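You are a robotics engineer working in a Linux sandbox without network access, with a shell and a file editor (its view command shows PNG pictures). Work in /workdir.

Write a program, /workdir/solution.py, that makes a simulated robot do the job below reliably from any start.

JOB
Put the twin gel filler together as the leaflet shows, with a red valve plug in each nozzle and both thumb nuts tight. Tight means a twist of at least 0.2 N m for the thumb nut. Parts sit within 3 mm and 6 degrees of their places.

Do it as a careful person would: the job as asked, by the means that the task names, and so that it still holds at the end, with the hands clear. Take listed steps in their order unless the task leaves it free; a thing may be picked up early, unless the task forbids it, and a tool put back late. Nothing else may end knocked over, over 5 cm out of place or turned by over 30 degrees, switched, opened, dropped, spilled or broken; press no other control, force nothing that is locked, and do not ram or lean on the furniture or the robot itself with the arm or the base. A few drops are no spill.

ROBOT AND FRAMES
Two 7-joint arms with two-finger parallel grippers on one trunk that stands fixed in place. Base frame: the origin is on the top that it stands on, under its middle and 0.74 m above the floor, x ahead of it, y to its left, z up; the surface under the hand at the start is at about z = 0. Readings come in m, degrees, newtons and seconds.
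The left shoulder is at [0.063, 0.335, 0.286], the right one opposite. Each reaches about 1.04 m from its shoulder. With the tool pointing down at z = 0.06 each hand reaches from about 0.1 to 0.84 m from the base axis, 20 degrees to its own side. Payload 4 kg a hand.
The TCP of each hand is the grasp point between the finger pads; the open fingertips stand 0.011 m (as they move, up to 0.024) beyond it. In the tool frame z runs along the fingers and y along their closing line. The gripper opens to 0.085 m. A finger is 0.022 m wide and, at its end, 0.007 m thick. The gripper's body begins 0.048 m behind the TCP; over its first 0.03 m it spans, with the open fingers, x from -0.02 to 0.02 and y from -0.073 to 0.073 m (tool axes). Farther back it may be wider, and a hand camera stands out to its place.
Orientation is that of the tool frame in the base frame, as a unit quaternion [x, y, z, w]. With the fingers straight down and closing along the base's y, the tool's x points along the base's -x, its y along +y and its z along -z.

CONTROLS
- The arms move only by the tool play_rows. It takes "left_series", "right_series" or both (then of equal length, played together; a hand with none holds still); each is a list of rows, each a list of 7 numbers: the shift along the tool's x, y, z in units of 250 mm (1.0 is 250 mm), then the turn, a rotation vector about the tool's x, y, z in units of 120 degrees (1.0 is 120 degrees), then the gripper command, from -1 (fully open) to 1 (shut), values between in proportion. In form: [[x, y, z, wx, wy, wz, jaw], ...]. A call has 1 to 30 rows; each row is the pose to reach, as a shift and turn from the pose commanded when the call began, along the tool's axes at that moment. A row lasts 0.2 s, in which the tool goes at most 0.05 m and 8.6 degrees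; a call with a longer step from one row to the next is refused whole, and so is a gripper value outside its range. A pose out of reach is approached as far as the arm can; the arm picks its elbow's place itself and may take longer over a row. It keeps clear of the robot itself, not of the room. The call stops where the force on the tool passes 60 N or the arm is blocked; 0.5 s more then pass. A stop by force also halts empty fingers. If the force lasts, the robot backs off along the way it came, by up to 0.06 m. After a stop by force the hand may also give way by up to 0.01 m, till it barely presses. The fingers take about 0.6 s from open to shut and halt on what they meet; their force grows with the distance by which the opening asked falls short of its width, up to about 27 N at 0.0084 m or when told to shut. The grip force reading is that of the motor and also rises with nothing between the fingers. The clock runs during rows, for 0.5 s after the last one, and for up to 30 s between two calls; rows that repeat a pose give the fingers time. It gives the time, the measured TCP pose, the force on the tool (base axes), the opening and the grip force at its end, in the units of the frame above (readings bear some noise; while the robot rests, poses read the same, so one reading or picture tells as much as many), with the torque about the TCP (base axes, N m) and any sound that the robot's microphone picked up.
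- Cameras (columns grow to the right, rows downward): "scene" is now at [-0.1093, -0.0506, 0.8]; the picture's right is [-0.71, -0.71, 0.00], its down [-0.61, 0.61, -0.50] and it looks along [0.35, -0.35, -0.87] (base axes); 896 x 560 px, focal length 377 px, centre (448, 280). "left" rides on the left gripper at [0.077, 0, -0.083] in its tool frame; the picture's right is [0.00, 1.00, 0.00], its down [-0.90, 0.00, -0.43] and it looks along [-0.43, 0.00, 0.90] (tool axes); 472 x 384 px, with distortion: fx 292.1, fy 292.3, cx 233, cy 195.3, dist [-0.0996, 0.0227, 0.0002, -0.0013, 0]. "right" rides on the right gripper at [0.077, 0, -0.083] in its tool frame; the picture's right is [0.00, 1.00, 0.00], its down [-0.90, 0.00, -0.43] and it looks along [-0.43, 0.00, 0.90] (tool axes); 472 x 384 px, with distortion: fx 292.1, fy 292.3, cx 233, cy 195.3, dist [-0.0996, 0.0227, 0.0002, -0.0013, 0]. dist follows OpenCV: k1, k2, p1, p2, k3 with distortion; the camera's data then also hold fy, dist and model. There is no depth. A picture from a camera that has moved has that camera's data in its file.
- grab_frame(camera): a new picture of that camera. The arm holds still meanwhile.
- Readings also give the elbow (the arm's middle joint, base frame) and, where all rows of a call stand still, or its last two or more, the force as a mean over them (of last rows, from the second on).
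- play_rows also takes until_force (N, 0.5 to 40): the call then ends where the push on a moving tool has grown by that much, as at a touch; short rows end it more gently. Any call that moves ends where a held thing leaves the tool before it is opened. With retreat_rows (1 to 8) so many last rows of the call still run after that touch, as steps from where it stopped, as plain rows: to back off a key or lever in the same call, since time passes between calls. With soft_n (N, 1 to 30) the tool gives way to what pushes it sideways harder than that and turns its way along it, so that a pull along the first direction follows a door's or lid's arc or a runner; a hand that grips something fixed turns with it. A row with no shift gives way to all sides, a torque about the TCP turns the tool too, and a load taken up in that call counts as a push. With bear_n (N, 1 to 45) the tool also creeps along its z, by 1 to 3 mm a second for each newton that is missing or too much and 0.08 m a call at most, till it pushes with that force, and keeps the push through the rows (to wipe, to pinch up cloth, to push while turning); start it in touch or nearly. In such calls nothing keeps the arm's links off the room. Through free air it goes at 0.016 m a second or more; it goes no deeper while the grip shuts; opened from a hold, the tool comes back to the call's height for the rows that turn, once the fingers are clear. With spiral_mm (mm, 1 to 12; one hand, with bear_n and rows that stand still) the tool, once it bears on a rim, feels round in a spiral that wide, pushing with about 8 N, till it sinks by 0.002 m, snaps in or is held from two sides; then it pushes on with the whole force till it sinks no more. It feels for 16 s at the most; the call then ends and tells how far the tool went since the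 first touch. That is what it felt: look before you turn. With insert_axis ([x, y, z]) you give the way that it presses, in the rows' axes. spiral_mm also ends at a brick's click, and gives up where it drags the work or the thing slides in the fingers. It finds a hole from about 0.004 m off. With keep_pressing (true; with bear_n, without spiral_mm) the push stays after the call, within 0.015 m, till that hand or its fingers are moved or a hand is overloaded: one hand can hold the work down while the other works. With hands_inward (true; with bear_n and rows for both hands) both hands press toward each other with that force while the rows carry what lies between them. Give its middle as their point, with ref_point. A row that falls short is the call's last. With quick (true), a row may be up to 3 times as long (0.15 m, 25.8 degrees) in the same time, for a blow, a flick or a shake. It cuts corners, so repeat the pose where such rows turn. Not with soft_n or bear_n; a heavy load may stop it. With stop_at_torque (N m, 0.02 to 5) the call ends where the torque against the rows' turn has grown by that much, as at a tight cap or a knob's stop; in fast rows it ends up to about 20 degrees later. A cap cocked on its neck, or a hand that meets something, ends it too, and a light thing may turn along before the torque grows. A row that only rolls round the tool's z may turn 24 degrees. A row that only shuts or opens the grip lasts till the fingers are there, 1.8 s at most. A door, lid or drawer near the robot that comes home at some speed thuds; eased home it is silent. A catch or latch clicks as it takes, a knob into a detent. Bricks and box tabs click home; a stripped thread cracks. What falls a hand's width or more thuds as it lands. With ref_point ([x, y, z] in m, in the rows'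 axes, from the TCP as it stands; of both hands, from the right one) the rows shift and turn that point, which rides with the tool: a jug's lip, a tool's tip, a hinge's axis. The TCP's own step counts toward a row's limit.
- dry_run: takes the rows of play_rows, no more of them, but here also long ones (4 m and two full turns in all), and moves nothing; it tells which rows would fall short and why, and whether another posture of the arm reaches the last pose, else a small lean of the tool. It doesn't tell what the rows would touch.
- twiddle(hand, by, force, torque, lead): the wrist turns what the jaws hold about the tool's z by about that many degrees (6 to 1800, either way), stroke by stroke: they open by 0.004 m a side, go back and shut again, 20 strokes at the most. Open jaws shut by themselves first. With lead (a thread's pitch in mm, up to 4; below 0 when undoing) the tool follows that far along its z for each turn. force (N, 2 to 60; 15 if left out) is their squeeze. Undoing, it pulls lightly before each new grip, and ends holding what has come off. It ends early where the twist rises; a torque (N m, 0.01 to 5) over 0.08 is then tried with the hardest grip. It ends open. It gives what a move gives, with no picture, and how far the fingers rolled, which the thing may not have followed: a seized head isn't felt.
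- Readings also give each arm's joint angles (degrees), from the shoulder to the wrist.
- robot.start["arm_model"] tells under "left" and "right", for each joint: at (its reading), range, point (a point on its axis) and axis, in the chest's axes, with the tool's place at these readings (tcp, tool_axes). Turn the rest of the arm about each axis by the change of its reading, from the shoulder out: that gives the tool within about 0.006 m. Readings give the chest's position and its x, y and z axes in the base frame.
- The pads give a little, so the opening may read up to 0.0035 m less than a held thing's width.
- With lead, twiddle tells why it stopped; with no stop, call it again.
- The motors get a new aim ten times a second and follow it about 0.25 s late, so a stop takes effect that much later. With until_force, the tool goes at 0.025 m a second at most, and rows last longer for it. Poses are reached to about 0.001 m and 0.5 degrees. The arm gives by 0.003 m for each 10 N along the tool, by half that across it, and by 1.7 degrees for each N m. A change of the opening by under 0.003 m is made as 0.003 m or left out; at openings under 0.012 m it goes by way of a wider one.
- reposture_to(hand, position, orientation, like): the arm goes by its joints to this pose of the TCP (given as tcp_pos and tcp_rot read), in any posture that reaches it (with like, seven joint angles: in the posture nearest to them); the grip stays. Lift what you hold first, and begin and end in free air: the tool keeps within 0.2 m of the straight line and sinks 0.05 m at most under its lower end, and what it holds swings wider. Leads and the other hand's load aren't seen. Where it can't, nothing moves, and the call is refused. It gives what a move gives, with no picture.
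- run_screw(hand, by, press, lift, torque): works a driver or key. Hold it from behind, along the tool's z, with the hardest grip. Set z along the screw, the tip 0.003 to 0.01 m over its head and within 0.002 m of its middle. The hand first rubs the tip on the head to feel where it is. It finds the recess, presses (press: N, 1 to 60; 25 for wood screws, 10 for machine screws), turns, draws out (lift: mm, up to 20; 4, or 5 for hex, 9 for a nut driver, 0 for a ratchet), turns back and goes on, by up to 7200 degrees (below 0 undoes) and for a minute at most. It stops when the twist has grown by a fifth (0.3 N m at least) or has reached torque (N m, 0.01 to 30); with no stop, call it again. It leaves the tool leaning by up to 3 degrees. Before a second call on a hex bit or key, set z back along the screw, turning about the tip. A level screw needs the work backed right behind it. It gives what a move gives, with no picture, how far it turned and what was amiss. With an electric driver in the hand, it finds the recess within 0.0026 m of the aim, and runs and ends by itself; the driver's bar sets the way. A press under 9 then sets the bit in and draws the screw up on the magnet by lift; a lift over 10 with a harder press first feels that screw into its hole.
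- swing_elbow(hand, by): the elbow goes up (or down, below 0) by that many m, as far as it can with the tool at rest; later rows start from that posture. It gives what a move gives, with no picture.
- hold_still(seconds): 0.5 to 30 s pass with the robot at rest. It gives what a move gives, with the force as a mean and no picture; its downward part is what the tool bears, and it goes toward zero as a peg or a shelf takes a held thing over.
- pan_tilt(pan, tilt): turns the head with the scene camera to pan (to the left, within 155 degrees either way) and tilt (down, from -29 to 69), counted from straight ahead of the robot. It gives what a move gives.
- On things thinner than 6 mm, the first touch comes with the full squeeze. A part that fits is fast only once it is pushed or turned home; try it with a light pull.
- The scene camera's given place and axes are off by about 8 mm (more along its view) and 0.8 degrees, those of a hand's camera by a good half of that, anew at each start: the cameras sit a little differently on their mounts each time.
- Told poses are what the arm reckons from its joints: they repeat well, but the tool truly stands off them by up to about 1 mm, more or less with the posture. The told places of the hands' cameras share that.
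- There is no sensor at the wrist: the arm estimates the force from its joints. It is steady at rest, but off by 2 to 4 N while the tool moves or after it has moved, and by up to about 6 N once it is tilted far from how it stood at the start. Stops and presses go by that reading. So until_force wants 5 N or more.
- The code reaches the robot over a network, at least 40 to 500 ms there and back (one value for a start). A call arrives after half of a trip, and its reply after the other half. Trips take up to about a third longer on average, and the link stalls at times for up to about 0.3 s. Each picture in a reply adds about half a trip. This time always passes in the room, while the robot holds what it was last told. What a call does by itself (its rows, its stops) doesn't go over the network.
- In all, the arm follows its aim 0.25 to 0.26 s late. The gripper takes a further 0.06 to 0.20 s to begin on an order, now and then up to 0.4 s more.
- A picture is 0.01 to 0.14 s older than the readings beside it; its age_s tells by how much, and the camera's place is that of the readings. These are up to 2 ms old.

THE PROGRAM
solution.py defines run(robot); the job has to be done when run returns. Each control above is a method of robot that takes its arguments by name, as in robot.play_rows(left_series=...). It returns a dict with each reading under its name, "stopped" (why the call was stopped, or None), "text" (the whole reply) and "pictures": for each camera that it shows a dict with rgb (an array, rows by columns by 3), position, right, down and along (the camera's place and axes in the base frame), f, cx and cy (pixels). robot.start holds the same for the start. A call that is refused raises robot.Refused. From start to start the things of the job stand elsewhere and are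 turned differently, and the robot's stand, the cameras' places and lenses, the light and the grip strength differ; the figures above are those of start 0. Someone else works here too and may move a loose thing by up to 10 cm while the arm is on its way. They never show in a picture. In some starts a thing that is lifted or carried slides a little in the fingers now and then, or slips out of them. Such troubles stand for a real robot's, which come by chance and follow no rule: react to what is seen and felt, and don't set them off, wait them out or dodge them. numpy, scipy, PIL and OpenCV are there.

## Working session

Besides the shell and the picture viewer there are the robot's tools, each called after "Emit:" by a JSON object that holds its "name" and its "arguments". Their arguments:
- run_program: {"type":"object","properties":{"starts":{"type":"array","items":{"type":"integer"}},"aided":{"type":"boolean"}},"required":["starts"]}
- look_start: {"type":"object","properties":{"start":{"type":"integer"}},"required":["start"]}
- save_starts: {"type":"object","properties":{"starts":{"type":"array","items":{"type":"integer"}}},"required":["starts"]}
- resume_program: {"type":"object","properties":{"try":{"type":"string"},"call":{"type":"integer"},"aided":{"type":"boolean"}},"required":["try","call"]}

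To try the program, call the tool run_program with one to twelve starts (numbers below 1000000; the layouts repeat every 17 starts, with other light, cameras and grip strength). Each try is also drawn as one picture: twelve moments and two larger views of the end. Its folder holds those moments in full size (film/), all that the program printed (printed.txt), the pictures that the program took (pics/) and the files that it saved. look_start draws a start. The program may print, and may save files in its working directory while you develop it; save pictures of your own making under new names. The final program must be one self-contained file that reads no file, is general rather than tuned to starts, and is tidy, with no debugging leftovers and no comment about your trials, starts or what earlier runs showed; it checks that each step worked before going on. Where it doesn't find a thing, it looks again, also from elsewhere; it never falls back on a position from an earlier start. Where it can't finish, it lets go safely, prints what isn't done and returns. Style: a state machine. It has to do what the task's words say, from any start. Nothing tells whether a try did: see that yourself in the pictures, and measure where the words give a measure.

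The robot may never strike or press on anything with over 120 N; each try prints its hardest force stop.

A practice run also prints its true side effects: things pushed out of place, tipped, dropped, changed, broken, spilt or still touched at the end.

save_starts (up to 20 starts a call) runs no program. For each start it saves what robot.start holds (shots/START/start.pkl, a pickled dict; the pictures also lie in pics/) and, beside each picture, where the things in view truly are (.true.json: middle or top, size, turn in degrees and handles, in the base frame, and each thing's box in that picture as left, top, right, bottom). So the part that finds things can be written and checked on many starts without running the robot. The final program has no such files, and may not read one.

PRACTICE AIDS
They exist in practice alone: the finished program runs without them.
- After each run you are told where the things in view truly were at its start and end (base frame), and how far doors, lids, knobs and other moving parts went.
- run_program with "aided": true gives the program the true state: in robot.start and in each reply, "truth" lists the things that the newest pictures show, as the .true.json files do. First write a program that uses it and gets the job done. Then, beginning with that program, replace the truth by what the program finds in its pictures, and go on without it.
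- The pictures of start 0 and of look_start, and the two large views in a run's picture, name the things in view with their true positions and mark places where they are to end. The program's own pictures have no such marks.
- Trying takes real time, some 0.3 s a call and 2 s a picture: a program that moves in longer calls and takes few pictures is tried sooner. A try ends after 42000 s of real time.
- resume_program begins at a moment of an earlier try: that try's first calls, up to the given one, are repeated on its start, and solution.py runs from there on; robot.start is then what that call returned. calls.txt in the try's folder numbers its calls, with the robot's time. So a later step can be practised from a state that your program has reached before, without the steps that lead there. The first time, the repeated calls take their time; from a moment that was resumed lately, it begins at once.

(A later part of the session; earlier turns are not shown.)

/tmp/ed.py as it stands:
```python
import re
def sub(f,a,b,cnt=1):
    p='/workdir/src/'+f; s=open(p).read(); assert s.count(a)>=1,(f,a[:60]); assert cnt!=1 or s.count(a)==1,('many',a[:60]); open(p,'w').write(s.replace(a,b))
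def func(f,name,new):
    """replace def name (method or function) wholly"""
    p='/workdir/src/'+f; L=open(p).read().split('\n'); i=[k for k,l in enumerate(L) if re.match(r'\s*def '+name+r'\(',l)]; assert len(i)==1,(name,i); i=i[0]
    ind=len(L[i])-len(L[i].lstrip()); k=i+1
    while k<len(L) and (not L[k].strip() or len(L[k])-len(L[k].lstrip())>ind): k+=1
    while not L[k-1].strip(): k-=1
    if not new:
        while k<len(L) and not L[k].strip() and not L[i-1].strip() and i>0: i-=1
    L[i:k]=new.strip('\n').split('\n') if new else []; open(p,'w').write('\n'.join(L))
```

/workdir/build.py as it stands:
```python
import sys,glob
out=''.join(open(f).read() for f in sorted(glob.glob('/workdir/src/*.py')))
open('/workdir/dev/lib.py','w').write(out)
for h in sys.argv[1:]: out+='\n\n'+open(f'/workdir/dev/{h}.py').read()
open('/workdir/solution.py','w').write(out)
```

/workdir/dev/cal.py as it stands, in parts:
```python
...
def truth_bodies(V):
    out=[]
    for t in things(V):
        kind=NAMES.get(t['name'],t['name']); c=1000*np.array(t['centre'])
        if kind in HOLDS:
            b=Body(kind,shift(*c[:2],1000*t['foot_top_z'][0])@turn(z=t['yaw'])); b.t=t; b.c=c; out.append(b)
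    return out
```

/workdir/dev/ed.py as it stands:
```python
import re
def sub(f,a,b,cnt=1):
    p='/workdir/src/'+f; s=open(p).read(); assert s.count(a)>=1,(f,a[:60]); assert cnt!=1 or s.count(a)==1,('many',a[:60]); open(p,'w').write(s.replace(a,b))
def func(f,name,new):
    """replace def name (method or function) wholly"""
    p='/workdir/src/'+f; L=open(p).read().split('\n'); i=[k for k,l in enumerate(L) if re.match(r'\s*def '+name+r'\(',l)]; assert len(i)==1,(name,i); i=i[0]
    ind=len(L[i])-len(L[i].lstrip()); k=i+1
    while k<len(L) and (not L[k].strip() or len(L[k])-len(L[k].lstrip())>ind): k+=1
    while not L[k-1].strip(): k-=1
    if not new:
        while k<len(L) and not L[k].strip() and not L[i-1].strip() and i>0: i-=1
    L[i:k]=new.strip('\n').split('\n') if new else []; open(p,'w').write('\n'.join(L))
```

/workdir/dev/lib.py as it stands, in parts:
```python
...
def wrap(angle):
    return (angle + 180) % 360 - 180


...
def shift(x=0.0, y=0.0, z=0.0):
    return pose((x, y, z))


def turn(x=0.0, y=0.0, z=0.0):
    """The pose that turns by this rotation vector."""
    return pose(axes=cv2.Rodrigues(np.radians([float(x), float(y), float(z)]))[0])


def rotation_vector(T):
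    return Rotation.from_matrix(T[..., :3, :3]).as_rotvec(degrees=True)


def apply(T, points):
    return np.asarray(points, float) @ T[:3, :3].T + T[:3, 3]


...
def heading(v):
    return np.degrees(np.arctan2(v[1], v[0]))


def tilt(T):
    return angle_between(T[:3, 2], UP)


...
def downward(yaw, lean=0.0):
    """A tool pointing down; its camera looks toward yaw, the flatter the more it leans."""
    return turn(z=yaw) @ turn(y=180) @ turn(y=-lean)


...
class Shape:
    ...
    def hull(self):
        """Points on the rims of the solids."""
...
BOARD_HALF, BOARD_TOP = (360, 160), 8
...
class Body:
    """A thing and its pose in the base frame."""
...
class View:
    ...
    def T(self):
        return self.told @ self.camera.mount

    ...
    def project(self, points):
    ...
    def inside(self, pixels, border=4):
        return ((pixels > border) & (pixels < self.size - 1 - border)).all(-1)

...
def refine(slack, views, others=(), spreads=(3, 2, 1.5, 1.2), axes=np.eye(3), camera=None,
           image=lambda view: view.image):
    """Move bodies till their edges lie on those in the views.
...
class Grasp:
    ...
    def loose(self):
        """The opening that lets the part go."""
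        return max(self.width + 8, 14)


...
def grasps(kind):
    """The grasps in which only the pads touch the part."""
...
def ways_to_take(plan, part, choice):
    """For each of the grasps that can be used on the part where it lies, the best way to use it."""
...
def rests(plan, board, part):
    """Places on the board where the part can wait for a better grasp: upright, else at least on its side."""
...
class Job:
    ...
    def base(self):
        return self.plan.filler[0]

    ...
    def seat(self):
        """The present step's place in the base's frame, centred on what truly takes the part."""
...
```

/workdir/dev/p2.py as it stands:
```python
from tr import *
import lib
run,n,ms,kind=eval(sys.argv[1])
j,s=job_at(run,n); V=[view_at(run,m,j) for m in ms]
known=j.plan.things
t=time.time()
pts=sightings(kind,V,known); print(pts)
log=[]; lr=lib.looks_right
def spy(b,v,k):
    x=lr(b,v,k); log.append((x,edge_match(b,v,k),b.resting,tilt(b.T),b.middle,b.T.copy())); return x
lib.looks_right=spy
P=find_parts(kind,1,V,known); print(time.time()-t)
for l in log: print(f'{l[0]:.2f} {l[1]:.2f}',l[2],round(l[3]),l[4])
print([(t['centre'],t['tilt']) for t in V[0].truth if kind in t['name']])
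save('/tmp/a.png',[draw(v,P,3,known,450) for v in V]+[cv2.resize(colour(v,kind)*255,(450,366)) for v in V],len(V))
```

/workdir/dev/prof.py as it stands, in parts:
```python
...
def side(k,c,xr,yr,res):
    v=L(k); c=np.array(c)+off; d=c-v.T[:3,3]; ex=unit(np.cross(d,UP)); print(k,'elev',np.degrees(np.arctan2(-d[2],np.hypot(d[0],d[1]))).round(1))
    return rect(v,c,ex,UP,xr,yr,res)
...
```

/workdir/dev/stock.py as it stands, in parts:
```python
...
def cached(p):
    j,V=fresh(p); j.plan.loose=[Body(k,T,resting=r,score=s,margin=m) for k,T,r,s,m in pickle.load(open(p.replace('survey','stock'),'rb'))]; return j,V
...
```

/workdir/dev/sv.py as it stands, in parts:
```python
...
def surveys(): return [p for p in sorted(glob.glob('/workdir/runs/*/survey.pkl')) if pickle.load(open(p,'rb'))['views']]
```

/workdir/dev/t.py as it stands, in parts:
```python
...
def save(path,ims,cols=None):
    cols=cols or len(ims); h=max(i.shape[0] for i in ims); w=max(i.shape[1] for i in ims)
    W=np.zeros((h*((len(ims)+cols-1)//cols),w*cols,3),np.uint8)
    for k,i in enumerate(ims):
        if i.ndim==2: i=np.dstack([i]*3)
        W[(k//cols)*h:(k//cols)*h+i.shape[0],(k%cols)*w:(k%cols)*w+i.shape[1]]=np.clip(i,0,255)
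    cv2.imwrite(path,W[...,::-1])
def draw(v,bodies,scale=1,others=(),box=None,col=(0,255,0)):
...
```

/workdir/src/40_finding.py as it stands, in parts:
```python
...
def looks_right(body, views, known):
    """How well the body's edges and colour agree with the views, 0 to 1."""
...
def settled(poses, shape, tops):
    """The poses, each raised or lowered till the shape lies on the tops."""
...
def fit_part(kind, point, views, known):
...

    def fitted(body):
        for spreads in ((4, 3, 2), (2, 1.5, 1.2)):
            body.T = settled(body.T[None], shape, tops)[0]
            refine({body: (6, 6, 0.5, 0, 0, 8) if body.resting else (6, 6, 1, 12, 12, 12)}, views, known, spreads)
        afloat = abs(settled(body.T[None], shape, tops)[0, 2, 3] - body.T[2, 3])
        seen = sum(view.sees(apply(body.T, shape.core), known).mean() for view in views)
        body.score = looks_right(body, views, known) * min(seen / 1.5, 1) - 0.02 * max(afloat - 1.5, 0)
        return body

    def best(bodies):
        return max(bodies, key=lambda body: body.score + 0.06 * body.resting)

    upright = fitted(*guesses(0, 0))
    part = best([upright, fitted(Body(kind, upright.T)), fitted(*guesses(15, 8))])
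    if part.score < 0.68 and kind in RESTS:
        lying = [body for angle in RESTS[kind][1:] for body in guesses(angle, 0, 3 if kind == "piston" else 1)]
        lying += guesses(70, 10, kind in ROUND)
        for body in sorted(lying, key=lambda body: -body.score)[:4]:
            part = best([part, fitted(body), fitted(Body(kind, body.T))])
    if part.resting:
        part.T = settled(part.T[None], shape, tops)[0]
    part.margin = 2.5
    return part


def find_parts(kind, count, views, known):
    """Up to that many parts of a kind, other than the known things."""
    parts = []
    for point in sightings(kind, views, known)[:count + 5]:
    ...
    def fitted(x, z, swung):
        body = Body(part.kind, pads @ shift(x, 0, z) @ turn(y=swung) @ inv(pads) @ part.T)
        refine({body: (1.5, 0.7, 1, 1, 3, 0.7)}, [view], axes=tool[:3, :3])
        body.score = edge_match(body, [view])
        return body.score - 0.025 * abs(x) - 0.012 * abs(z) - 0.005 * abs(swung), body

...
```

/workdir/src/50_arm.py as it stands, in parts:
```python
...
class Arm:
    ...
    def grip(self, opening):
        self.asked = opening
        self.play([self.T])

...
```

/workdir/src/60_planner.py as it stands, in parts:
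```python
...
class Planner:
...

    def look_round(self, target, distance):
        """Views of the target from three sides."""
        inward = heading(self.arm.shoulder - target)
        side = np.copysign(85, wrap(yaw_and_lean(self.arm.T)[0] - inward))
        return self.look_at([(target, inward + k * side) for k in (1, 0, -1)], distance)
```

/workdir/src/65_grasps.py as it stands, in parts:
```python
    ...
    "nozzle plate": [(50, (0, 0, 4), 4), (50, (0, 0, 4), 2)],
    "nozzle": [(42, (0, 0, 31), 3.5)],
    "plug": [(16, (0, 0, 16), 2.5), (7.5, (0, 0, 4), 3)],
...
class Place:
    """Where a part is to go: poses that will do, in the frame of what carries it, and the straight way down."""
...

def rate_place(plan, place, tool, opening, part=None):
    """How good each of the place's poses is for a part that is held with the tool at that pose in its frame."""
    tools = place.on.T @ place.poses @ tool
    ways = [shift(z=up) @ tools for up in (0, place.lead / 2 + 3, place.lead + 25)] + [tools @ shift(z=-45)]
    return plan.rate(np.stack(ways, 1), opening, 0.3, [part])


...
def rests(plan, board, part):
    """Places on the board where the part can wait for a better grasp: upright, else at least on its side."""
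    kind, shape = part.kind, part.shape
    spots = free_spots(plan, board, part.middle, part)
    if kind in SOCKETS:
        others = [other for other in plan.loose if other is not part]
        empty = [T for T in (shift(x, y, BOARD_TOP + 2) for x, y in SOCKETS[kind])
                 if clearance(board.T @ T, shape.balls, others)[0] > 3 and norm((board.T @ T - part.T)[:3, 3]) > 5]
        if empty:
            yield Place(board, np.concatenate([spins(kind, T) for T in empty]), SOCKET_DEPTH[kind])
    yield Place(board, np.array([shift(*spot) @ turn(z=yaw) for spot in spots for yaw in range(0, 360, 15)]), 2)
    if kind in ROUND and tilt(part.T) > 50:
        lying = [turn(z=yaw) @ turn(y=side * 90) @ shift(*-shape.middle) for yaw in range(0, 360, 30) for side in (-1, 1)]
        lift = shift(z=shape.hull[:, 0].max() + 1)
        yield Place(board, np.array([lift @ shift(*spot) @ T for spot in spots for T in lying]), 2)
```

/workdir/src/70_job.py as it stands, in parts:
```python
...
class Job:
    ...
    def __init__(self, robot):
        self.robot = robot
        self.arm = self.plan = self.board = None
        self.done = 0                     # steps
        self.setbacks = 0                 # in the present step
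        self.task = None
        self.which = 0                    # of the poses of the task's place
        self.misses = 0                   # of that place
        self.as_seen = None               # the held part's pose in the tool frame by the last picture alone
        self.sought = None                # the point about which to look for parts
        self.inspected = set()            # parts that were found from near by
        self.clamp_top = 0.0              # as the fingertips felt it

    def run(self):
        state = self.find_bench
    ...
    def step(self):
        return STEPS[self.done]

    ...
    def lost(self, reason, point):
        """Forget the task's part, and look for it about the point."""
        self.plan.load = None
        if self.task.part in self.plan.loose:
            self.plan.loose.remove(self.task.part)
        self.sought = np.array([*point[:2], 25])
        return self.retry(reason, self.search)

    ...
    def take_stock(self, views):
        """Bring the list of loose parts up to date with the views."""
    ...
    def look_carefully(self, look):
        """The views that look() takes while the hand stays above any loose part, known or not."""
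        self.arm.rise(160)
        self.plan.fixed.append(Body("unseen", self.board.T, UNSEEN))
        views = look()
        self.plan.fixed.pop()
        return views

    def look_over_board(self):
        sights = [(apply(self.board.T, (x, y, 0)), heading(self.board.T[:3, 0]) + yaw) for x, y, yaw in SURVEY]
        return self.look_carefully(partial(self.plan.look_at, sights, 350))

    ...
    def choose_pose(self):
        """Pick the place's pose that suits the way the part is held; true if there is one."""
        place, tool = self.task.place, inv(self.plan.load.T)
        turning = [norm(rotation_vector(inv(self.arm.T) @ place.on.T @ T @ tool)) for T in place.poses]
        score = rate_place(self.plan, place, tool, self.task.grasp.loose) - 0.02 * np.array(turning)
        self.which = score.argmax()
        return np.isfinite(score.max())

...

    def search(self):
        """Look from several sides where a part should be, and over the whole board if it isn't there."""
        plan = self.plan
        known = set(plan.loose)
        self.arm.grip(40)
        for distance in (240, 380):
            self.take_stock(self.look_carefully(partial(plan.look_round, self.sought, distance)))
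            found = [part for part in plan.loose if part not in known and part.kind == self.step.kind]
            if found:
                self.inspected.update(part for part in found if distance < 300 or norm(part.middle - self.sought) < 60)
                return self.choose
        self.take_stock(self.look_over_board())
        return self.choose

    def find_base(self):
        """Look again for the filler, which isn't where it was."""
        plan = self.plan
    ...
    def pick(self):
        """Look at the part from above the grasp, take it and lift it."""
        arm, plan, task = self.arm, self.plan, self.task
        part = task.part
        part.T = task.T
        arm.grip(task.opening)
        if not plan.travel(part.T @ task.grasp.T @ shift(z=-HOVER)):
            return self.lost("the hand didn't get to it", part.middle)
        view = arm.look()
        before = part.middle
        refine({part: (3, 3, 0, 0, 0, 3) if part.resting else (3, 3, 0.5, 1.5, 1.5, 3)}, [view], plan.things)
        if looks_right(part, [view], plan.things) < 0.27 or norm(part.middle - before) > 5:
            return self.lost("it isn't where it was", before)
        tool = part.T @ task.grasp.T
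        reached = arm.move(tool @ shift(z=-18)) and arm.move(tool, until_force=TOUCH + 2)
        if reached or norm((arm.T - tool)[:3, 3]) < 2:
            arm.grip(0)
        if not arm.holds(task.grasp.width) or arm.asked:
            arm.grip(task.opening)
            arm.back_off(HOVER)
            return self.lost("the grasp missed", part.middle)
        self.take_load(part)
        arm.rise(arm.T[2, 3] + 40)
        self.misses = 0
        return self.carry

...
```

```bash
cd /workdir/dev && python3 - <<'E'
from ed import *
sub('40_finding.py','''    def fitted(body):
        for spreads in ((4, 3, 2), (2, 1.5, 1.2)):
            body.T = settled(body.T[None], shape, tops)[0]
''','''    def fitted(body, settle=True):
        for spreads in ((4, 3, 2), (2, 1.5, 1.2)):
            body.T = settled(body.T[None], shape, tops)[0] if settle else body.T
''')
sub('40_finding.py','''            part = best([part, fitted(body), fitted(Body(kind, body.T))])
    if part.resting:
''','''            part = best([part, fitted(body), fitted(Body(kind, body.T))])
    if part.score < 0.68:
        sight = np.mean([view.eye for view in views], axis=0) - part.middle
        rivals = [Body(kind, shift(*up * sight / sight[2]) @ part.T, resting=part.resting) for up in (-BOARD_TOP, BOARD_TOP)]
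        if kind in ("nozzle", "plug", "piston"):
            widest = shift(z=shape.solids[shape.solids[:, 3].argmax(), 2])
            rivals.append(Body(kind, part.T @ widest @ turn(x=180) @ inv(widest)))
        part = best([part, *(fitted(rival, settle=False) for rival in rivals)])
    if part.resting:
''')
sub('65_grasps.py','"nozzle": [(42, (0, 0, 31), 3.5)],','"nozzle": [(42, (0, 0, 31), 3.5), (42, (0, 0, 32), 2)],')
E
cd .. && python3 build.py h_spy && cd dev && python3 p2.py "('020_start11',88,(91,93,95),'nozzle')" | sed -n 1,17p;  python3 p2.py "('020_start6',118,(121,123,125),'nozzle')" | sed -n 1,17p; cat plantest.py stock.py; python3 tr.py 020_start6 554 572 | cut -c1-170
```

```text
[array([ 280.4, -280.4,   39. ]), array([ 126. , -318.7,   57. ]), array([ 110.4, -320.9,   30. ]), array([ 440.3, -128.1,   42. ])]
3.482818365097046
0.25 0.31 True 0 [ 284.9 -291.1   27.9]
0.27 0.34 False 11 [ 285.6 -291.7   28.1]
0.28 0.31 False 42 [ 286.1 -288.5   24. ]
0.33 0.36 True 55 [ 285.5 -294.3   21.8]
0.33 0.36 False 55 [ 285.5 -294.2   21.7]
0.32 0.36 False 55 [ 281.3 -293.8   22.2]
0.33 0.37 False 52 [ 280.  -294.1   20.8]
0.60 0.65 True 123 [ 287.8 -292.8   33.3]
0.60 0.65 False 123 [ 287.9 -292.8   33.4]
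0.29 0.32 True 90 [ 283.8 -295.5   28.9]
0.30 0.33 False 93 [ 283.4 -294.7   29.1]
0.31 0.36 True 123 [ 283.4 -292.6   25.5]
0.36 0.40 True 123 [ 292.1 -292.2   40.5]
0.80 0.84 False 56 [ 274.  -283.2   22.3]
0.09 0.30 True 0 [ 107.  -321.    20.2]
[array([ 548.4, -196. ,   39. ]), array([551.5, -40.9,   3. ]), array([ 641.2, -130.9,  123. ]), array([ 593.1, -112.3,  153. ]), array([458.2, -26.9,  36. ]), array([ 621.8, -256.5,  174. ])]
5.088656425476074
0.19 0.22 True 0 [ 553.1 -200.8   27.6]
0.26 0.30 False 14 [ 555.9 -203.    27.2]
0.29 0.32 False 49 [ 555.9 -205.3   23.3]
0.32 0.34 False 58 [ 553.3 -206.2   22.4]
0.32 0.35 False 57 [ 553.2 -206.2   22.2]
0.27 0.29 True 55 [ 556.2 -206.2   21.6]
0.28 0.30 False 49 [ 555.6 -205.    22.4]
0.60 0.64 True 123 [ 558.4 -204.    33.2]
0.61 0.65 False 124 [ 558.5 -204.1   33.4]
0.30 0.35 True 90 [ 556.8 -205.    28.8]
0.36 0.40 False 98 [ 557.2 -205.1   29.3]
0.34 0.37 True 123 [ 558.6 -206.    26. ]
0.31 0.33 True 123 [ 561.  -203.    40.3]
0.79 0.83 False 55 [ 541.9 -200.2   22. ]
0.09 0.17 True 0 [565.6 -39.8  20.3]
from stock import *
def go(j,T,tag):
    t0=time.time(); r=j.plan.route(T,22) or j.plan.route(T,8)
    j.arm.T=T
    return '' if r and time.time()-t0<2 else f' [{tag} {"NO ROUTE" if not r else ""} {time.time()-t0:.0f}s]'
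for p in surveys()[int(sys.argv[1])::2]:
    j,V=cached(p); j.inspected=set(j.plan.loose); n=int(p[-13:-11]); out=[]; j.retry=lambda r,s:s
    while j.done<len(STEPS):
        t0=time.time(); j.task=None; s=j.choose(); t=j.task; dt=time.time()-t0
        if not t:
            part=[b for b in j.plan.loose if b.kind==j.step.kind][0]
            out.append(f'{j.step.kind}: NO TASK tilt {tilt(part.T):.0f}'); j.plan.loose.remove(part); j.plan.filler.append(Body(j.step.kind,j.base.T@j.seat())); j.done+=1; j.inspected=set(j.plan.loose); continue
        part=t.part; tl=tilt(part.T); part.T=t.T; j.arm.opening=t.opening; tool=part.T@t.grasp.T
        m=go(j,tool@shift(z=-HOVER),'hover'); j.arm.T=shift(z=40)@tool; j.arm.opening=t.grasp.width
        j.plan.loose.remove(part); j.plan.load=Body(part.kind,inv(t.grasp.T))
        if not j.choose_pose(): m+=' NO POSE'
        m+=go(j,shift(*-j.step.aside*j.final*j.base.T[:3,1])@j.aim(t.place.lead+25),'over')
        j.arm.T=j.aim(0)@shift(z=-45); b=Body(part.kind,j.goal()); j.plan.load=None; j.arm.opening=t.grasp.loose
        if m or not j.final or t.grasp.lean>0 or t.score<20 or dt>5: out.append(f'{part.kind}(tilt {tl:.0f}) lean {t.grasp.lean} w {t.grasp.width} sc {t.score:.0f} {"" if j.final else "RELAY tilt %.0f"%tilt(b.T)} {dt:.0f}s{m}')
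        if j.final:
            j.plan.filler.append(b)
            if j.step.press or b.kind in('nut','clamp plate'):
                if j.tool_over(shift(*apply(b.T,(0,0,b.shape.height))),0 if j.step.press else 14,b) is None: out.append(f'{b.kind} NO FEEL')
            j.done+=1; j.arm.T=shift(z=max(0,CLEAR-j.arm.T[2,3]))@j.arm.T
        else:
            b.resting,b.score,b.margin=True,1,1.5; j.plan.loose.append(b); j.inspected.add(b); j.arm.T=shift(z=max(0,150-j.arm.T[2,3]))@j.arm.T
            if len(out)>14: break
    print(n%17,' | '.join(out),flush=True)
from cal import *
def fresh(p):
    d,V,board,P=loaded(p); r=R_(); r.start=d.get('start') or fake(14).start; j=Job(r); j.arm=Arm(r,d['side']); j.arm.camera=V[0].camera; j.plan=Planner(j.arm); j.board=board
    j.plan.fixed+=[board,find_leaflet(V,board)]; j.plan.filler=[P[0]]; j.plan.loose=P[1:]
    for b in P[1:]: b.resting,b.score,b.margin=True,1,1
    j.arm.T=V[-1].fingers.T
    return j,V
def cached(p):
    j,V=fresh(p); j.plan.loose=[Body(k,T,resting=r,score=s,margin=m) for k,T,r,s,m in pickle.load(open(p.replace('survey','stock'),'rb'))]; return j,V
if __name__=='__main__':
  for p in surveys()[int(sys.argv[1])::2]:
    j,V=fresh(p); t0=time.time(); j.take_stock(V); T=truth_bodies(V)
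    pickle.dump([(b.kind,b.T,b.resting,b.score,b.margin) for b in j.plan.loose],open(p.replace('survey','stock'),'wb'))
    err=[(b.kind,min(norm(t.c-b.middle) for t in T if t.kind==b.kind)) for b in j.plan.loose]
    s=''
    for dx,dy,a in ((90,-30,20),(-70,60,-10),(30,-90,0)):
        f=[Body('base',j.base.T@shift(dx,dy)@turn(z=a))]; ok=find_filler(V[1:5],f,j.plan.fixed); s+=f' {ok} {norm(f[0].middle-j.base.middle):.1f}'
    print(p[-13:-11],len(err),[(k,round(e)) for k,e in err if e>4],s,round(time.time()-t0,1))
  554 992.1 play  [-221.1 -190.1   68.7] w22.0 F[0.2 0.6 0. ]  
== 554 carry bar load off [0.2 0.1 0.3] [ 0.  -0.1  0.1]
  555 994.9 play  [  4.3 -30.2 242.8] w22.0 F[ 0.9  0.6 -1.2]  
  556 look [  5.  -30.2 242.6] sh bar[  0.8 -30.2 222. ]t1
== 556 line_up bar load off [0.2 0.1 0.3] [ 0.  -0.1  0.1]
  557 996.9 play  [  4.   -1.4 225.4] w22.0 F[-2.1 -1.5  1. ]  
  558 look [  4.7  -1.2 225.3] sh bar[  1.   -1.5 204. ]t1
  559 998.7 play  [  2.9  -2.1 221.9] w22.0 F[-1.2 -0.9  0.9]  
== 559 insert bar load off [0.2 0.1 0.3] [ 0.  -0.1  0.1]
  560 1000.1 play {'until_force': 7} [  2.8  -1.8 217.3] w22.0 F[-1.5 -0.1  0.2] stopped in row 1 (right hand): the force on t 
  561 1001.1 play  [  3.3  -1.8 216.9] w22.0 F[-2.1 -1.   2.3]  
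  562 1002.0 play  [  2.9  -0.9 236.6] w22.0 F[-0.5 -0.2 -0.4]  
== 562 carry bar load off [0.2 0.1 0.3] [ 0.  -0.1  0.1]
  563 1002.9 play  [  3.8 -32.5 243.1] w22.0 F[-1.1  0.6 -0.4]  
  564 look [  4.6 -32.1 243.3] sh bar[  0.7 -32.1 222. ]t1
== 564 line_up bar load off [0.2 0.1 0.3] [ 0.  -0.1  0.1]
  565 1004.9 play  [  3.4  -0.4 225.5] w22.0 F[-0.2 -2.  -1.8]  
  566 look [  4.   -0.4 225.5] sh bar[ -0.4  -0.2 204. ]t1
  567 1006.7 play  [  3.6  -1.5 221.9] w22.0 F[-0.6 -1.3 -2. ]  
== 567 insert bar load off [0.2 0.1 0.3] [ 0.  -0.1  0.1]
  568 1008.5 play {'until_force': 7} [  3.   -0.6 206.1] w22.0 F[-0.3 -0.6  0.8] stopped in row 1 (right hand): the force on t 
  569 1009.4 play  [  2.9  -0.7 206. ] w22.0 F[-0.5  1.6  5. ]  
== 569 release bar load off [0.2 0.1 0.3] [ 0.  -0.1  0.1]
  570 1011.4 play  [  3.   -0.7 206.1] w30.0 F[-0.  -0.8  0.3]  
  571 1012.4 play  [ 11.4  -1.5 249.6] w30.0 F[-1.3 -0.3 -1.8]  
  572 look [ 12.3  -0.6 249.1] sh bar[ -0.4  -1.  185. ]t0
== 572 press bar 
```

```bash
cd /workdir/dev && python3 - <<'E'
from ed import *
sub('40_finding.py','''    if part.score < 0.68:
        sight = np.mean([view.eye for view in views], axis=0) - part.middle
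        rivals = [Body(kind, shift(*up * sight / sight[2]) @ part.T, resting=part.resting) for up in (-BOARD_TOP, BOARD_TOP)]
        if kind in ("nozzle", "plug", "piston"):
            widest = shift(z=shape.solids[shape.solids[:, 3].argmax(), 2])
            rivals.append(Body(kind, part.T @ widest @ turn(x=180) @ inv(widest)))
        part = best([part, *(fitted(rival, settle=False) for rival in rivals)])
''','''    sight = np.mean([view.eye for view in views], axis=0) - part.middle
    rivals = [Body(kind, shift(*up * sight / sight[2]) @ part.T, resting=part.resting) for up in (-BOARD_TOP, BOARD_TOP)]
    if kind in ("nozzle", "plug", "piston"):
        widest = shift(z=shape.solids[shape.solids[:, 3].argmax(), 2])
        rivals.append(Body(kind, part.T @ widest @ turn(x=180) @ inv(widest)))
    part = best([part, *(fitted(rival, settle=False) for rival in rivals)])
''')
sub('65_grasps.py','def rate_place(plan, place, tool, opening, part=None):','def rate_place(plan, place, tool, opening, part=None, least=0.5):')
sub('65_grasps.py','opening, 0.3, [part])','opening, least, [part])')
sub('70_job.py','rate_place(self.plan, place, tool, self.task.grasp.loose) - 0.02','rate_place(self.plan, place, tool, self.task.grasp.loose, least=-1.5) - 0.02')
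func('70_job.py','search','''
    def search(self):
        """Look from several sides where a part should be, and over the whole board if it isn't there."""
        plan, views = self.plan, self.last_views
        known, self.last_views = set(plan.loose), []
        self.arm.grip(40)
        for distance in (240, 380):
            look = partial(plan.look_round, self.sought, distance, (0, 30, -30)[self.setbacks % 3])
            self.take_stock(views + self.look_carefully(look))
            found = [part for part in plan.loose if part not in known and part.kind == self.step.kind]
            if found:
                self.inspected.update(part for part in found if norm(part.middle - self.sought) < 60)
                return self.choose
        self.take_stock(self.look_over_board())
        return self.choose
''')
sub('60_planner.py','''    def look_round(self, target, distance):
        """Views of the target from three sides."""
        inward = heading(self.arm.shoulder - target)
''','''    def look_round(self, target, distance, turned=0):
        """Views of the target from three sides."""
        inward = heading(self.arm.shoulder - target) + turned
''')
sub('70_job.py','''        before = part.middle
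        refine({part: (3, 3, 0, 0, 0, 3) if part.resting else (3, 3, 0.5, 1.5, 1.5, 3)}, [view], plan.things)
        if looks_right(part, [view], plan.things) < 0.27 or norm(part.middle - before) > 5:
            return self.lost("it isn't where it was", before)
''','''        before = part.middle
        refine({part: (3, 3, 0, 0, 0, 3) if part.resting else (3, 3, 0.5, 1.5, 1.5, 3)}, [view], plan.things)
        if looks_right(part, [view], plan.things) < 0.27 or norm(part.middle - before) > 5:
            if norm(before - self.doubted) > 3:
                self.doubted, self.last_views = before, [view]
                return self.lost("it isn't where it was", before)
            part.T = task.T
''')
sub('70_job.py','''        self.inspected = set()            # parts that were found from near by
''','''        self.inspected = set()            # parts that were found from near by
        self.doubted = np.zeros(3)        # where a part looked wrong from above; found there again, it is trusted
        self.last_views = []              # what the next search may use
''')
E
sed -i 's/j.step.press/j.step.push/g' plantest.py; cd .. && python3 build.py h_spy && cd dev && (python3 stock.py 0 > /tmp/s0 & python3 stock.py 1 > /tmp/s1; wait; cat /tmp/s0 /tmp/s1; python3 plantest.py 0 > /tmp/s0 & python3 plantest.py 1 > /tmp/s1; wait; cat /tmp/s0 /tmp/s1)
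```

```text
14 14 []  True 0.0 True 0.0 True 0.0 18.6
20 14 []  True 0.0 True 0.0 True 0.0 18.4
24 14 []  True 0.1 True 0.1 True 0.1 20.6
27 14 []  True 0.1 True 0.1 True 0.1 18.8
17 14 []  True 0.0 True 0.0 True 0.0 19.6
29 14 []  True 0.0 True 0.0 True 0.0 19.9
18 14 []  True 0.1 True 0.1 True 0.1 18.6
23 14 []  True 0.1 True 0.1 True 0.1 20.4
33 14 []  True 0.1 True 0.1 True 0.1 22.8
19 14 []  True 0.1 True 0.1 True 0.1 20.4
22 14 [('barrel', 5)]  True 0.1 True 0.1 True 0.1 18.9
26 14 []  True 0.2 True 0.2 True 0.2 20.0
30 14 []  True 0.0 True 0.0 True 0.0 20.4
25 14 [('piston', 45), ('barrel', 4)]  True 0.1 True 0.1 True 0.1 21.3
32 14 [('pan', 4)]  True 0.1 True 0.1 True 0.1 19.2
21 14 []  True 0.1 True 0.1 True 0.1 20.5
28 14 []  True 0.0 True 0.0 True 0.0 21.0
14 nozzle(tilt 0) lean 0 w 42 sc 118  6s | plug(tilt 0) lean 5 w 16 sc 113  0s | barrel(tilt 0) lean 5 w 40 sc 119  3s | barrel(tilt 0) lean 10 w 40 sc 118  1s | piston(tilt 0) lean 0 w 8 sc 109  6s | nut(tilt 26) lean 35 w 25.5 sc 98 RELAY tilt 0 6s
3 nozzle(tilt 0) lean 20 w 42 sc 104  1s | plug(tilt 0) lean 5 w 16 sc 106  0s | barrel(tilt 0) lean 5 w 40 sc 120  1s
7 nozzle(tilt 0) lean 5 w 42 sc 115  2s | nozzle(tilt 0) lean 25 w 42 sc 102  0s | plug(tilt 0) lean 5 w 16 sc 105  0s | barrel(tilt 0) lean 0 w 40 sc 122  9s | barrel(tilt 0) lean 0 w 40 sc 122  6s | piston(tilt 100) lean 95 w 8 sc 89 RELAY tilt 90 3s | piston(tilt 90) lean 55 w 8 sc 95 RELAY tilt 0 5s
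10 nozzle(tilt 0) lean 20 w 42 sc 103  1s | plug(tilt 0) lean 15 w 16 sc 115 RELAY tilt 0 2s | plug(tilt 0) lean 5 w 16 sc 110  0s | barrel(tilt 0) lean 20 w 40 sc 113  1s | piston(tilt 0) lean 25 w 8 sc 92  0s | nut(tilt 18) lean 50 w 25.5 sc 89 RELAY tilt 0 3s | nut(tilt 0) lean 10 w 25.5 sc 109 RELAY tilt 0 4s
0 nozzle(tilt 0) lean 0 w 42 sc 118  6s | plug(tilt 0) lean 5 w 16 sc 113  0s | barrel(tilt 0) lean 0 w 40 sc 122  8s | piston(tilt 0) lean 15 w 8 sc 99  1s
12 nozzle(tilt 0) lean 0 w 42 sc 118  5s | plug(tilt 0) lean 5 w 16 sc 101  0s | barrel(tilt 0) lean 0 w 40 sc 122  6s | piston(tilt 100) lean 50 w 8 sc 94 RELAY tilt 0 1s | nut(tilt 0) lean 25 w 25.5 sc 101 RELAY tilt 0 3s
1 nozzle(tilt 0) lean 5 w 42 sc 115  2s | nozzle(tilt 0) lean 10 w 42 sc 111  1s | barrel(tilt 0) lean 0 w 40 sc 122  6s
6 nozzle(tilt 0) lean 0 w 42 sc 118  6s | barrel(tilt 0) lean 5 w 40 sc 120  4s | barrel(tilt 0) lean 5 w 40 sc 120  1s | piston(tilt 0) lean 25 w 8 sc 95  0s | bar(tilt 1) lean 10 w 22 sc 116  0s
16 nozzle(tilt 0) lean 15 w 42 sc 108  1s | barrel(tilt 0) lean 0 w 40 sc 122  7s | piston(tilt 0) lean 10 w 8 sc 102  1s
2 nozzle(tilt 0) lean 30 w 42 sc 99  0s | barrel(tilt 0) lean 20 w 40 sc 113  1s | piston(tilt 0) lean 0 w 8 sc 109  7s
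5 nozzle(tilt 0) lean 0 w 42 sc 118  5s | nozzle(tilt 0) lean 5 w 42 sc 115  1s | barrel(tilt 0) lean 0 w 40 sc 122  6s | barrel(tilt 0) lean 15 w 40 sc 115  1s | piston(tilt 72) lean 60 w 8 sc 96 RELAY tilt 0 2s | nut(tilt 22) lean 45 w 25.5 sc 94 RELAY tilt 0 3s
9 nozzle(tilt 0) lean 10 w 42 sc 111  2s | nozzle(tilt 0) lean 15 w 42 sc 108  1s | barrel(tilt 0) lean 0 w 40 sc 122  9s | barrel(tilt 0) lean 0 w 40 sc 122  5s | piston(tilt 66) lean 55 w 8 sc 99 RELAY tilt 0 3s
13 nozzle(tilt 0) lean 0 w 42 sc 118  6s | plug(tilt 0) lean 20 w 16 sc 107 RELAY tilt 0 1s | barrel(tilt 0) lean 5 w 40 sc 120  3s | barrel(tilt 0) lean 15 w 40 sc 114  1s | piston(tilt 100) lean 90 w 8 sc 91 RELAY tilt 90 4s | piston(tilt 90) lean 60 w 8 sc 95 RELAY tilt 0 3s
8 nozzle(tilt 0) lean 0 w 42 sc 118  6s | plug(tilt 180) lean 140 w 7.5 sc 61 RELAY tilt 90 1s | plug(tilt 90) lean 90 w 16 sc 99 RELAY tilt 90 7s | plug(tilt 90) lean 90 w 16 sc 99 RELAY tilt 90 7s | plug(tilt 90) lean 90 w 16 sc 99 RELAY tilt 90 6s | plug(tilt 90) lean 90 w 16 sc 99 RELAY tilt 90 7s | plug(tilt 90) lean 90 w 16 sc 99 RELAY tilt 90 7s | plug(tilt 90) lean 90 w 16 sc 99 RELAY tilt 90 7s | plug(tilt 90) lean 90 w 16 sc 99 RELAY tilt 90 6s | plug(tilt 90) lean 90 w 16 sc 99 RELAY tilt 90 6s | plug(tilt 90) lean 90 w 16 sc 99 RELAY tilt 90 7s | plug(tilt 90) lean 90 w 16 sc 99 RELAY tilt 90 7s | plug(tilt 90) lean 90 w 16 sc 99 RELAY tilt 90 6s | plug(tilt 90) lean 90 w 16 sc 99 RELAY tilt 90 7s | plug(tilt 90) lean 90 w 16 sc 99 RELAY tilt 90 7s
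15 nozzle(tilt 0) lean 0 w 42 sc 118  6s | plug(tilt 0) lean 5 w 16 sc 105  0s | barrel(tilt 0) lean 10 w 40 sc 118  1s | barrel(tilt 90) lean 30 w 40 sc 97  0s | piston(tilt 1) lean 10 w 8 sc 102  1s
4 nozzle(tilt 0) lean 15 w 42 sc 108  2s | nozzle(tilt 0) lean 25 w 42 sc 102  1s | plug(tilt 0) lean 5 w 16 sc 113  0s | barrel(tilt 0) lean 5 w 40 sc 118  1s | piston(tilt 0) lean 5 w 8 sc 106  1s
11 nozzle(tilt 0) lean 5 w 42 sc 113  2s | nozzle(tilt 0) lean 25 w 42 sc 102  1s | barrel(tilt 0) lean 10 w 40 sc 118  1s | piston(tilt 0) lean 25 w 8 sc 95  0s | nut(tilt 0) lean 10 w 25.5 sc 107 RELAY tilt 0 3s
```

```bash
cd /workdir/dev && cat > p4.py <<'E'
from stock import *
np.set_printoptions(precision=1,suppress=True,linewidth=220)
p=[p for p in surveys() if p[-13:-11]=='25'][0]
j,V=cached(p); j.inspected=set(j.plan.loose); j.retry=lambda r,s:s
for b in j.plan.loose: print(b.kind,apply(inv(j.board.T),b.middle),round(tilt(b.T)),round(b.score,2),b.resting)
for t in truth_bodies(V):
    if t.kind=='piston': print('true',apply(inv(j.board.T),t.c))
P=[b for b in j.plan.loose if b.kind=='piston']
b=max(P,key=lambda b:tilt(b.T))
save('/tmp/a.png',[draw(v,[b],3,(),330) for v in V if v.inside(v.project(b.middle))],4)
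for k in range(4):
    j.done=k; j.plan.filler.append(Body(j.step.kind,j.base.T@j.seat()))
    j.plan.loose.remove([b for b in j.plan.loose if b.kind==j.step.kind][0])
plug=max([b for b in j.plan.loose if b.kind=='plug'],key=lambda b:tilt(b.T))
for T in [None]:
  places=list(rests(j.plan,j.board,plug))
  G=grasps('plug')
  for pl in places[:-1]:
    good=[g for g in G if g.width==16 and 28<g.lean<65 and np.isfinite(rate_place(j.plan,pl,g.T,g.loose,plug).max())]
    print(len(pl.poses),[(round(rotation_vector(inv(downward(0))@g.T)[1]),) for g in good])
    for T in places[-1].poses[:24:2]:
        b=Body('plug',j.board.T@T,margin=1.5); j.plan.loose.append(b)
        w=ways_to_take(j.plan,b,good) if good else []; j.plan.loose.remove(b)
        print('   ',round(wrap(heading(b.T[:3,2])-heading(b.middle-j.arm.shoulder))),len(w),[(t.grasp.lean,round(t.score)) for t in w[:3]])
E
python3 p4.py
```

```text
nozzle plate [-244.6   35.3   22. ] 0 1 True
clamp plate [-244.9  -47.7   22. ] 0 1 True
pan [-212.8  169.9   14.5] 7 0.64 False
bar [ 161.3 -148.5   15. ] 0 0.64 True
nut [238.9   9.4  14. ] 0 0.73 True
nut [ 252.4 -132.9   14. ] 0 0.69 True
plug [   8.3 -106.9   17.6] 0 0.76 True
plug [230.8 189.7   9.6] 180 0.57 True
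nozzle [381.5 -95.4  20.2] 0 0.76 True
nozzle [397.2  41.7  20.2] 0 0.58 True
piston [ 53.9 192.   47.5] 0 0.57 True
piston [414.6 -59.5  10.8] 100 0.37 True
barrel [383.9 130.7  28.6] 3 0.6 False
barrel [160.1  38.6  36. ] 0 0.55 True
true [ 52.8 189.8  47. ]
true [443.5 -25.6  11. ]
48 [(60,), (60,), (60,), (60,), (60,), (55,), (55,), (55,), (55,), (55,), (50,), (50,), (50,), (50,), (50,), (45,), (45,), (45,), (45,), (45,), (40,), (40,), (40,), (40,), (40,), (35,), (35,), (35,), (35,), (35,), (30,), (30,), (30,), (30,), (30,), (-30,), (-30,), (-30,), (-30,), (-30,), (-35,), (-35,), (-35,), (-35,), (-35,), (-40,), (-40,), (-40,), (-40,), (-40,), (-45,), (-45,), (-45,), (-45,), (-45,), (-50,), (-50,), (-50,), (-50,), (-50,), (-55,), (-55,), (-55,), (-55,), (-55,)]
    -87 22 [(40, 48), (45, 47), (50, 47)]
    -57 21 [(45, 47), (50, 47), (55, 46)]
    -27 8 [(50, 47), (55, 46), (50, 46)]
    3 8 [(55, 46), (55, 46), (60, 46)]
    33 10 [(50, 47), (55, 46), (50, 46)]
    63 24 [(35, 49), (40, 48), (45, 47)]
    93 24 [(35, 49), (40, 48), (45, 47)]
    123 14 [(55, 46), (55, 46), (60, 46)]
    153 0 []
    -177 0 []
    -147 0 []
    -117 7 [(60, 46), (60, 45), (55, 39)]
96 [(60,), (60,), (60,), (60,), (55,), (55,), (55,), (55,), (50,), (50,), (50,), (50,), (50,), (45,), (45,), (45,), (45,), (45,), (40,), (40,), (40,), (40,), (40,), (35,), (35,), (35,), (35,), (35,), (30,), (30,), (30,), (30,), (30,), (-30,), (-30,), (-30,), (-30,), (-30,), (-35,), (-35,), (-35,), (-35,), (-35,), (-40,), (-40,), (-40,), (-40,), (-40,), (-45,), (-45,), (-45,), (-45,), (-45,), (-50,), (-50,), (-50,), (-50,), (-50,), (-55,), (-55,), (-55,), (-55,), (-60,), (-60,)]
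    -87 19 [(40, 48), (45, 47), (50, 47)]
    -57 18 [(45, 47), (50, 47), (45, 46)]
    -27 6 [(50, 47), (50, 46), (55, 46)]
    3 6 [(55, 46), (60, 46), (50, 45)]
    33 8 [(50, 47), (50, 46), (55, 46)]
    63 21 [(35, 49), (40, 48), (45, 47)]
    93 21 [(35, 49), (40, 48), (45, 47)]
    123 11 [(55, 46), (60, 46), (35, 42)]
    153 0 []
    -177 0 []
    -147 0 []
    -117 4 [(60, 46), (55, 35), (50, 35)]
```

View /tmp/a.png

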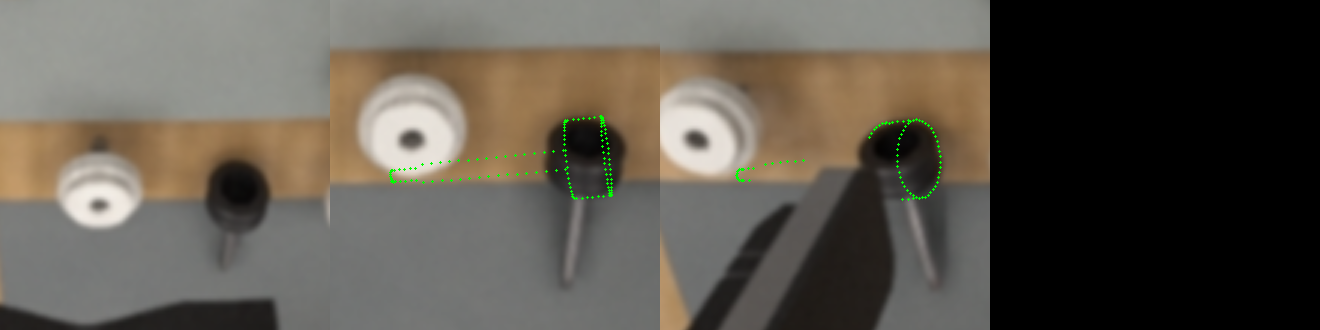

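```bash
cd /workdir/dev && python3 - <<'E'
from ed import *
sub('65_grasps.py','''        lying = [turn(z=yaw) @ turn(y=side * 90) @ shift(*-shape.middle) for yaw in range(0, 360, 30) for side in (-1, 1)]
        lift = shift(z=shape.hull[:, 0].max() + 1)
        yield Place(board, np.array([lift @ shift(*spot) @ T for spot in spots for T in lying]), 2)
''','''        shoulder, lift = apply(inv(board.T), plan.arm.shoulder), shift(z=shape.hull[:, 0].max() + 1)
        across = [shift(*spot) @ turn(z=heading(spot - shoulder) + yaw) for spot in spots for yaw in (-90, -60, 60, 90)]
        lying = [turn(y=90) @ turn(z=spin) @ shift(*-shape.middle) for spin in (0, 180)]
        yield Place(board, np.array([lift @ A @ B for A in across for B in lying]), 2)
''')
sub('65_grasps.py','''upright, else at least on its side."""''','''upright, else on its side across the arm."""''')
E
cd .. && python3 build.py h_spy && cd dev && (python3 plantest.py 0 > /tmp/s0 & python3 plantest.py 1 > /tmp/s1; wait; cat /tmp/s0 /tmp/s1 | grep -E "tilt 90|NO" | cut -c1-600)
```

```text
7 nozzle(tilt 0) lean 5 w 42 sc 115  2s | nozzle(tilt 0) lean 25 w 42 sc 102  0s | plug(tilt 0) lean 5 w 16 sc 105  0s | barrel(tilt 0) lean 0 w 40 sc 122  9s | barrel(tilt 0) lean 0 w 40 sc 122  5s | piston(tilt 100) lean 95 w 8 sc 89 RELAY tilt 90 2s | piston(tilt 90) lean 40 w 8 sc 99 RELAY tilt 0 8s
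13 nozzle(tilt 0) lean 0 w 42 sc 118  6s | plug(tilt 0) lean 20 w 16 sc 107 RELAY tilt 0 1s | barrel(tilt 0) lean 5 w 40 sc 120  3s | barrel(tilt 0) lean 15 w 40 sc 114  1s | piston(tilt 100) lean 90 w 8 sc 91 RELAY tilt 90 2s | piston(tilt 90) lean 40 w 8 sc 102 RELAY tilt 0 8s
8 nozzle(tilt 0) lean 0 w 42 sc 118  6s | plug(tilt 180) lean 150 w 7.5 sc 58 RELAY tilt 90 1s | plug(tilt 90) lean 30 w 16 sc 87 RELAY tilt 0 2s | barrel(tilt 3) lean 10 w 40 sc 117  1s | piston(tilt 100) lean 60 w 8 sc 92 RELAY tilt 0 1s
15 plug(tilt 0) lean 5 w 16 sc 105  0s | barrel(tilt 0) lean 10 w 40 sc 118  2s | barrel(tilt 90) lean 30 w 40 sc 97  0s | piston(tilt 1) lean 10 w 8 sc 102  1s
```

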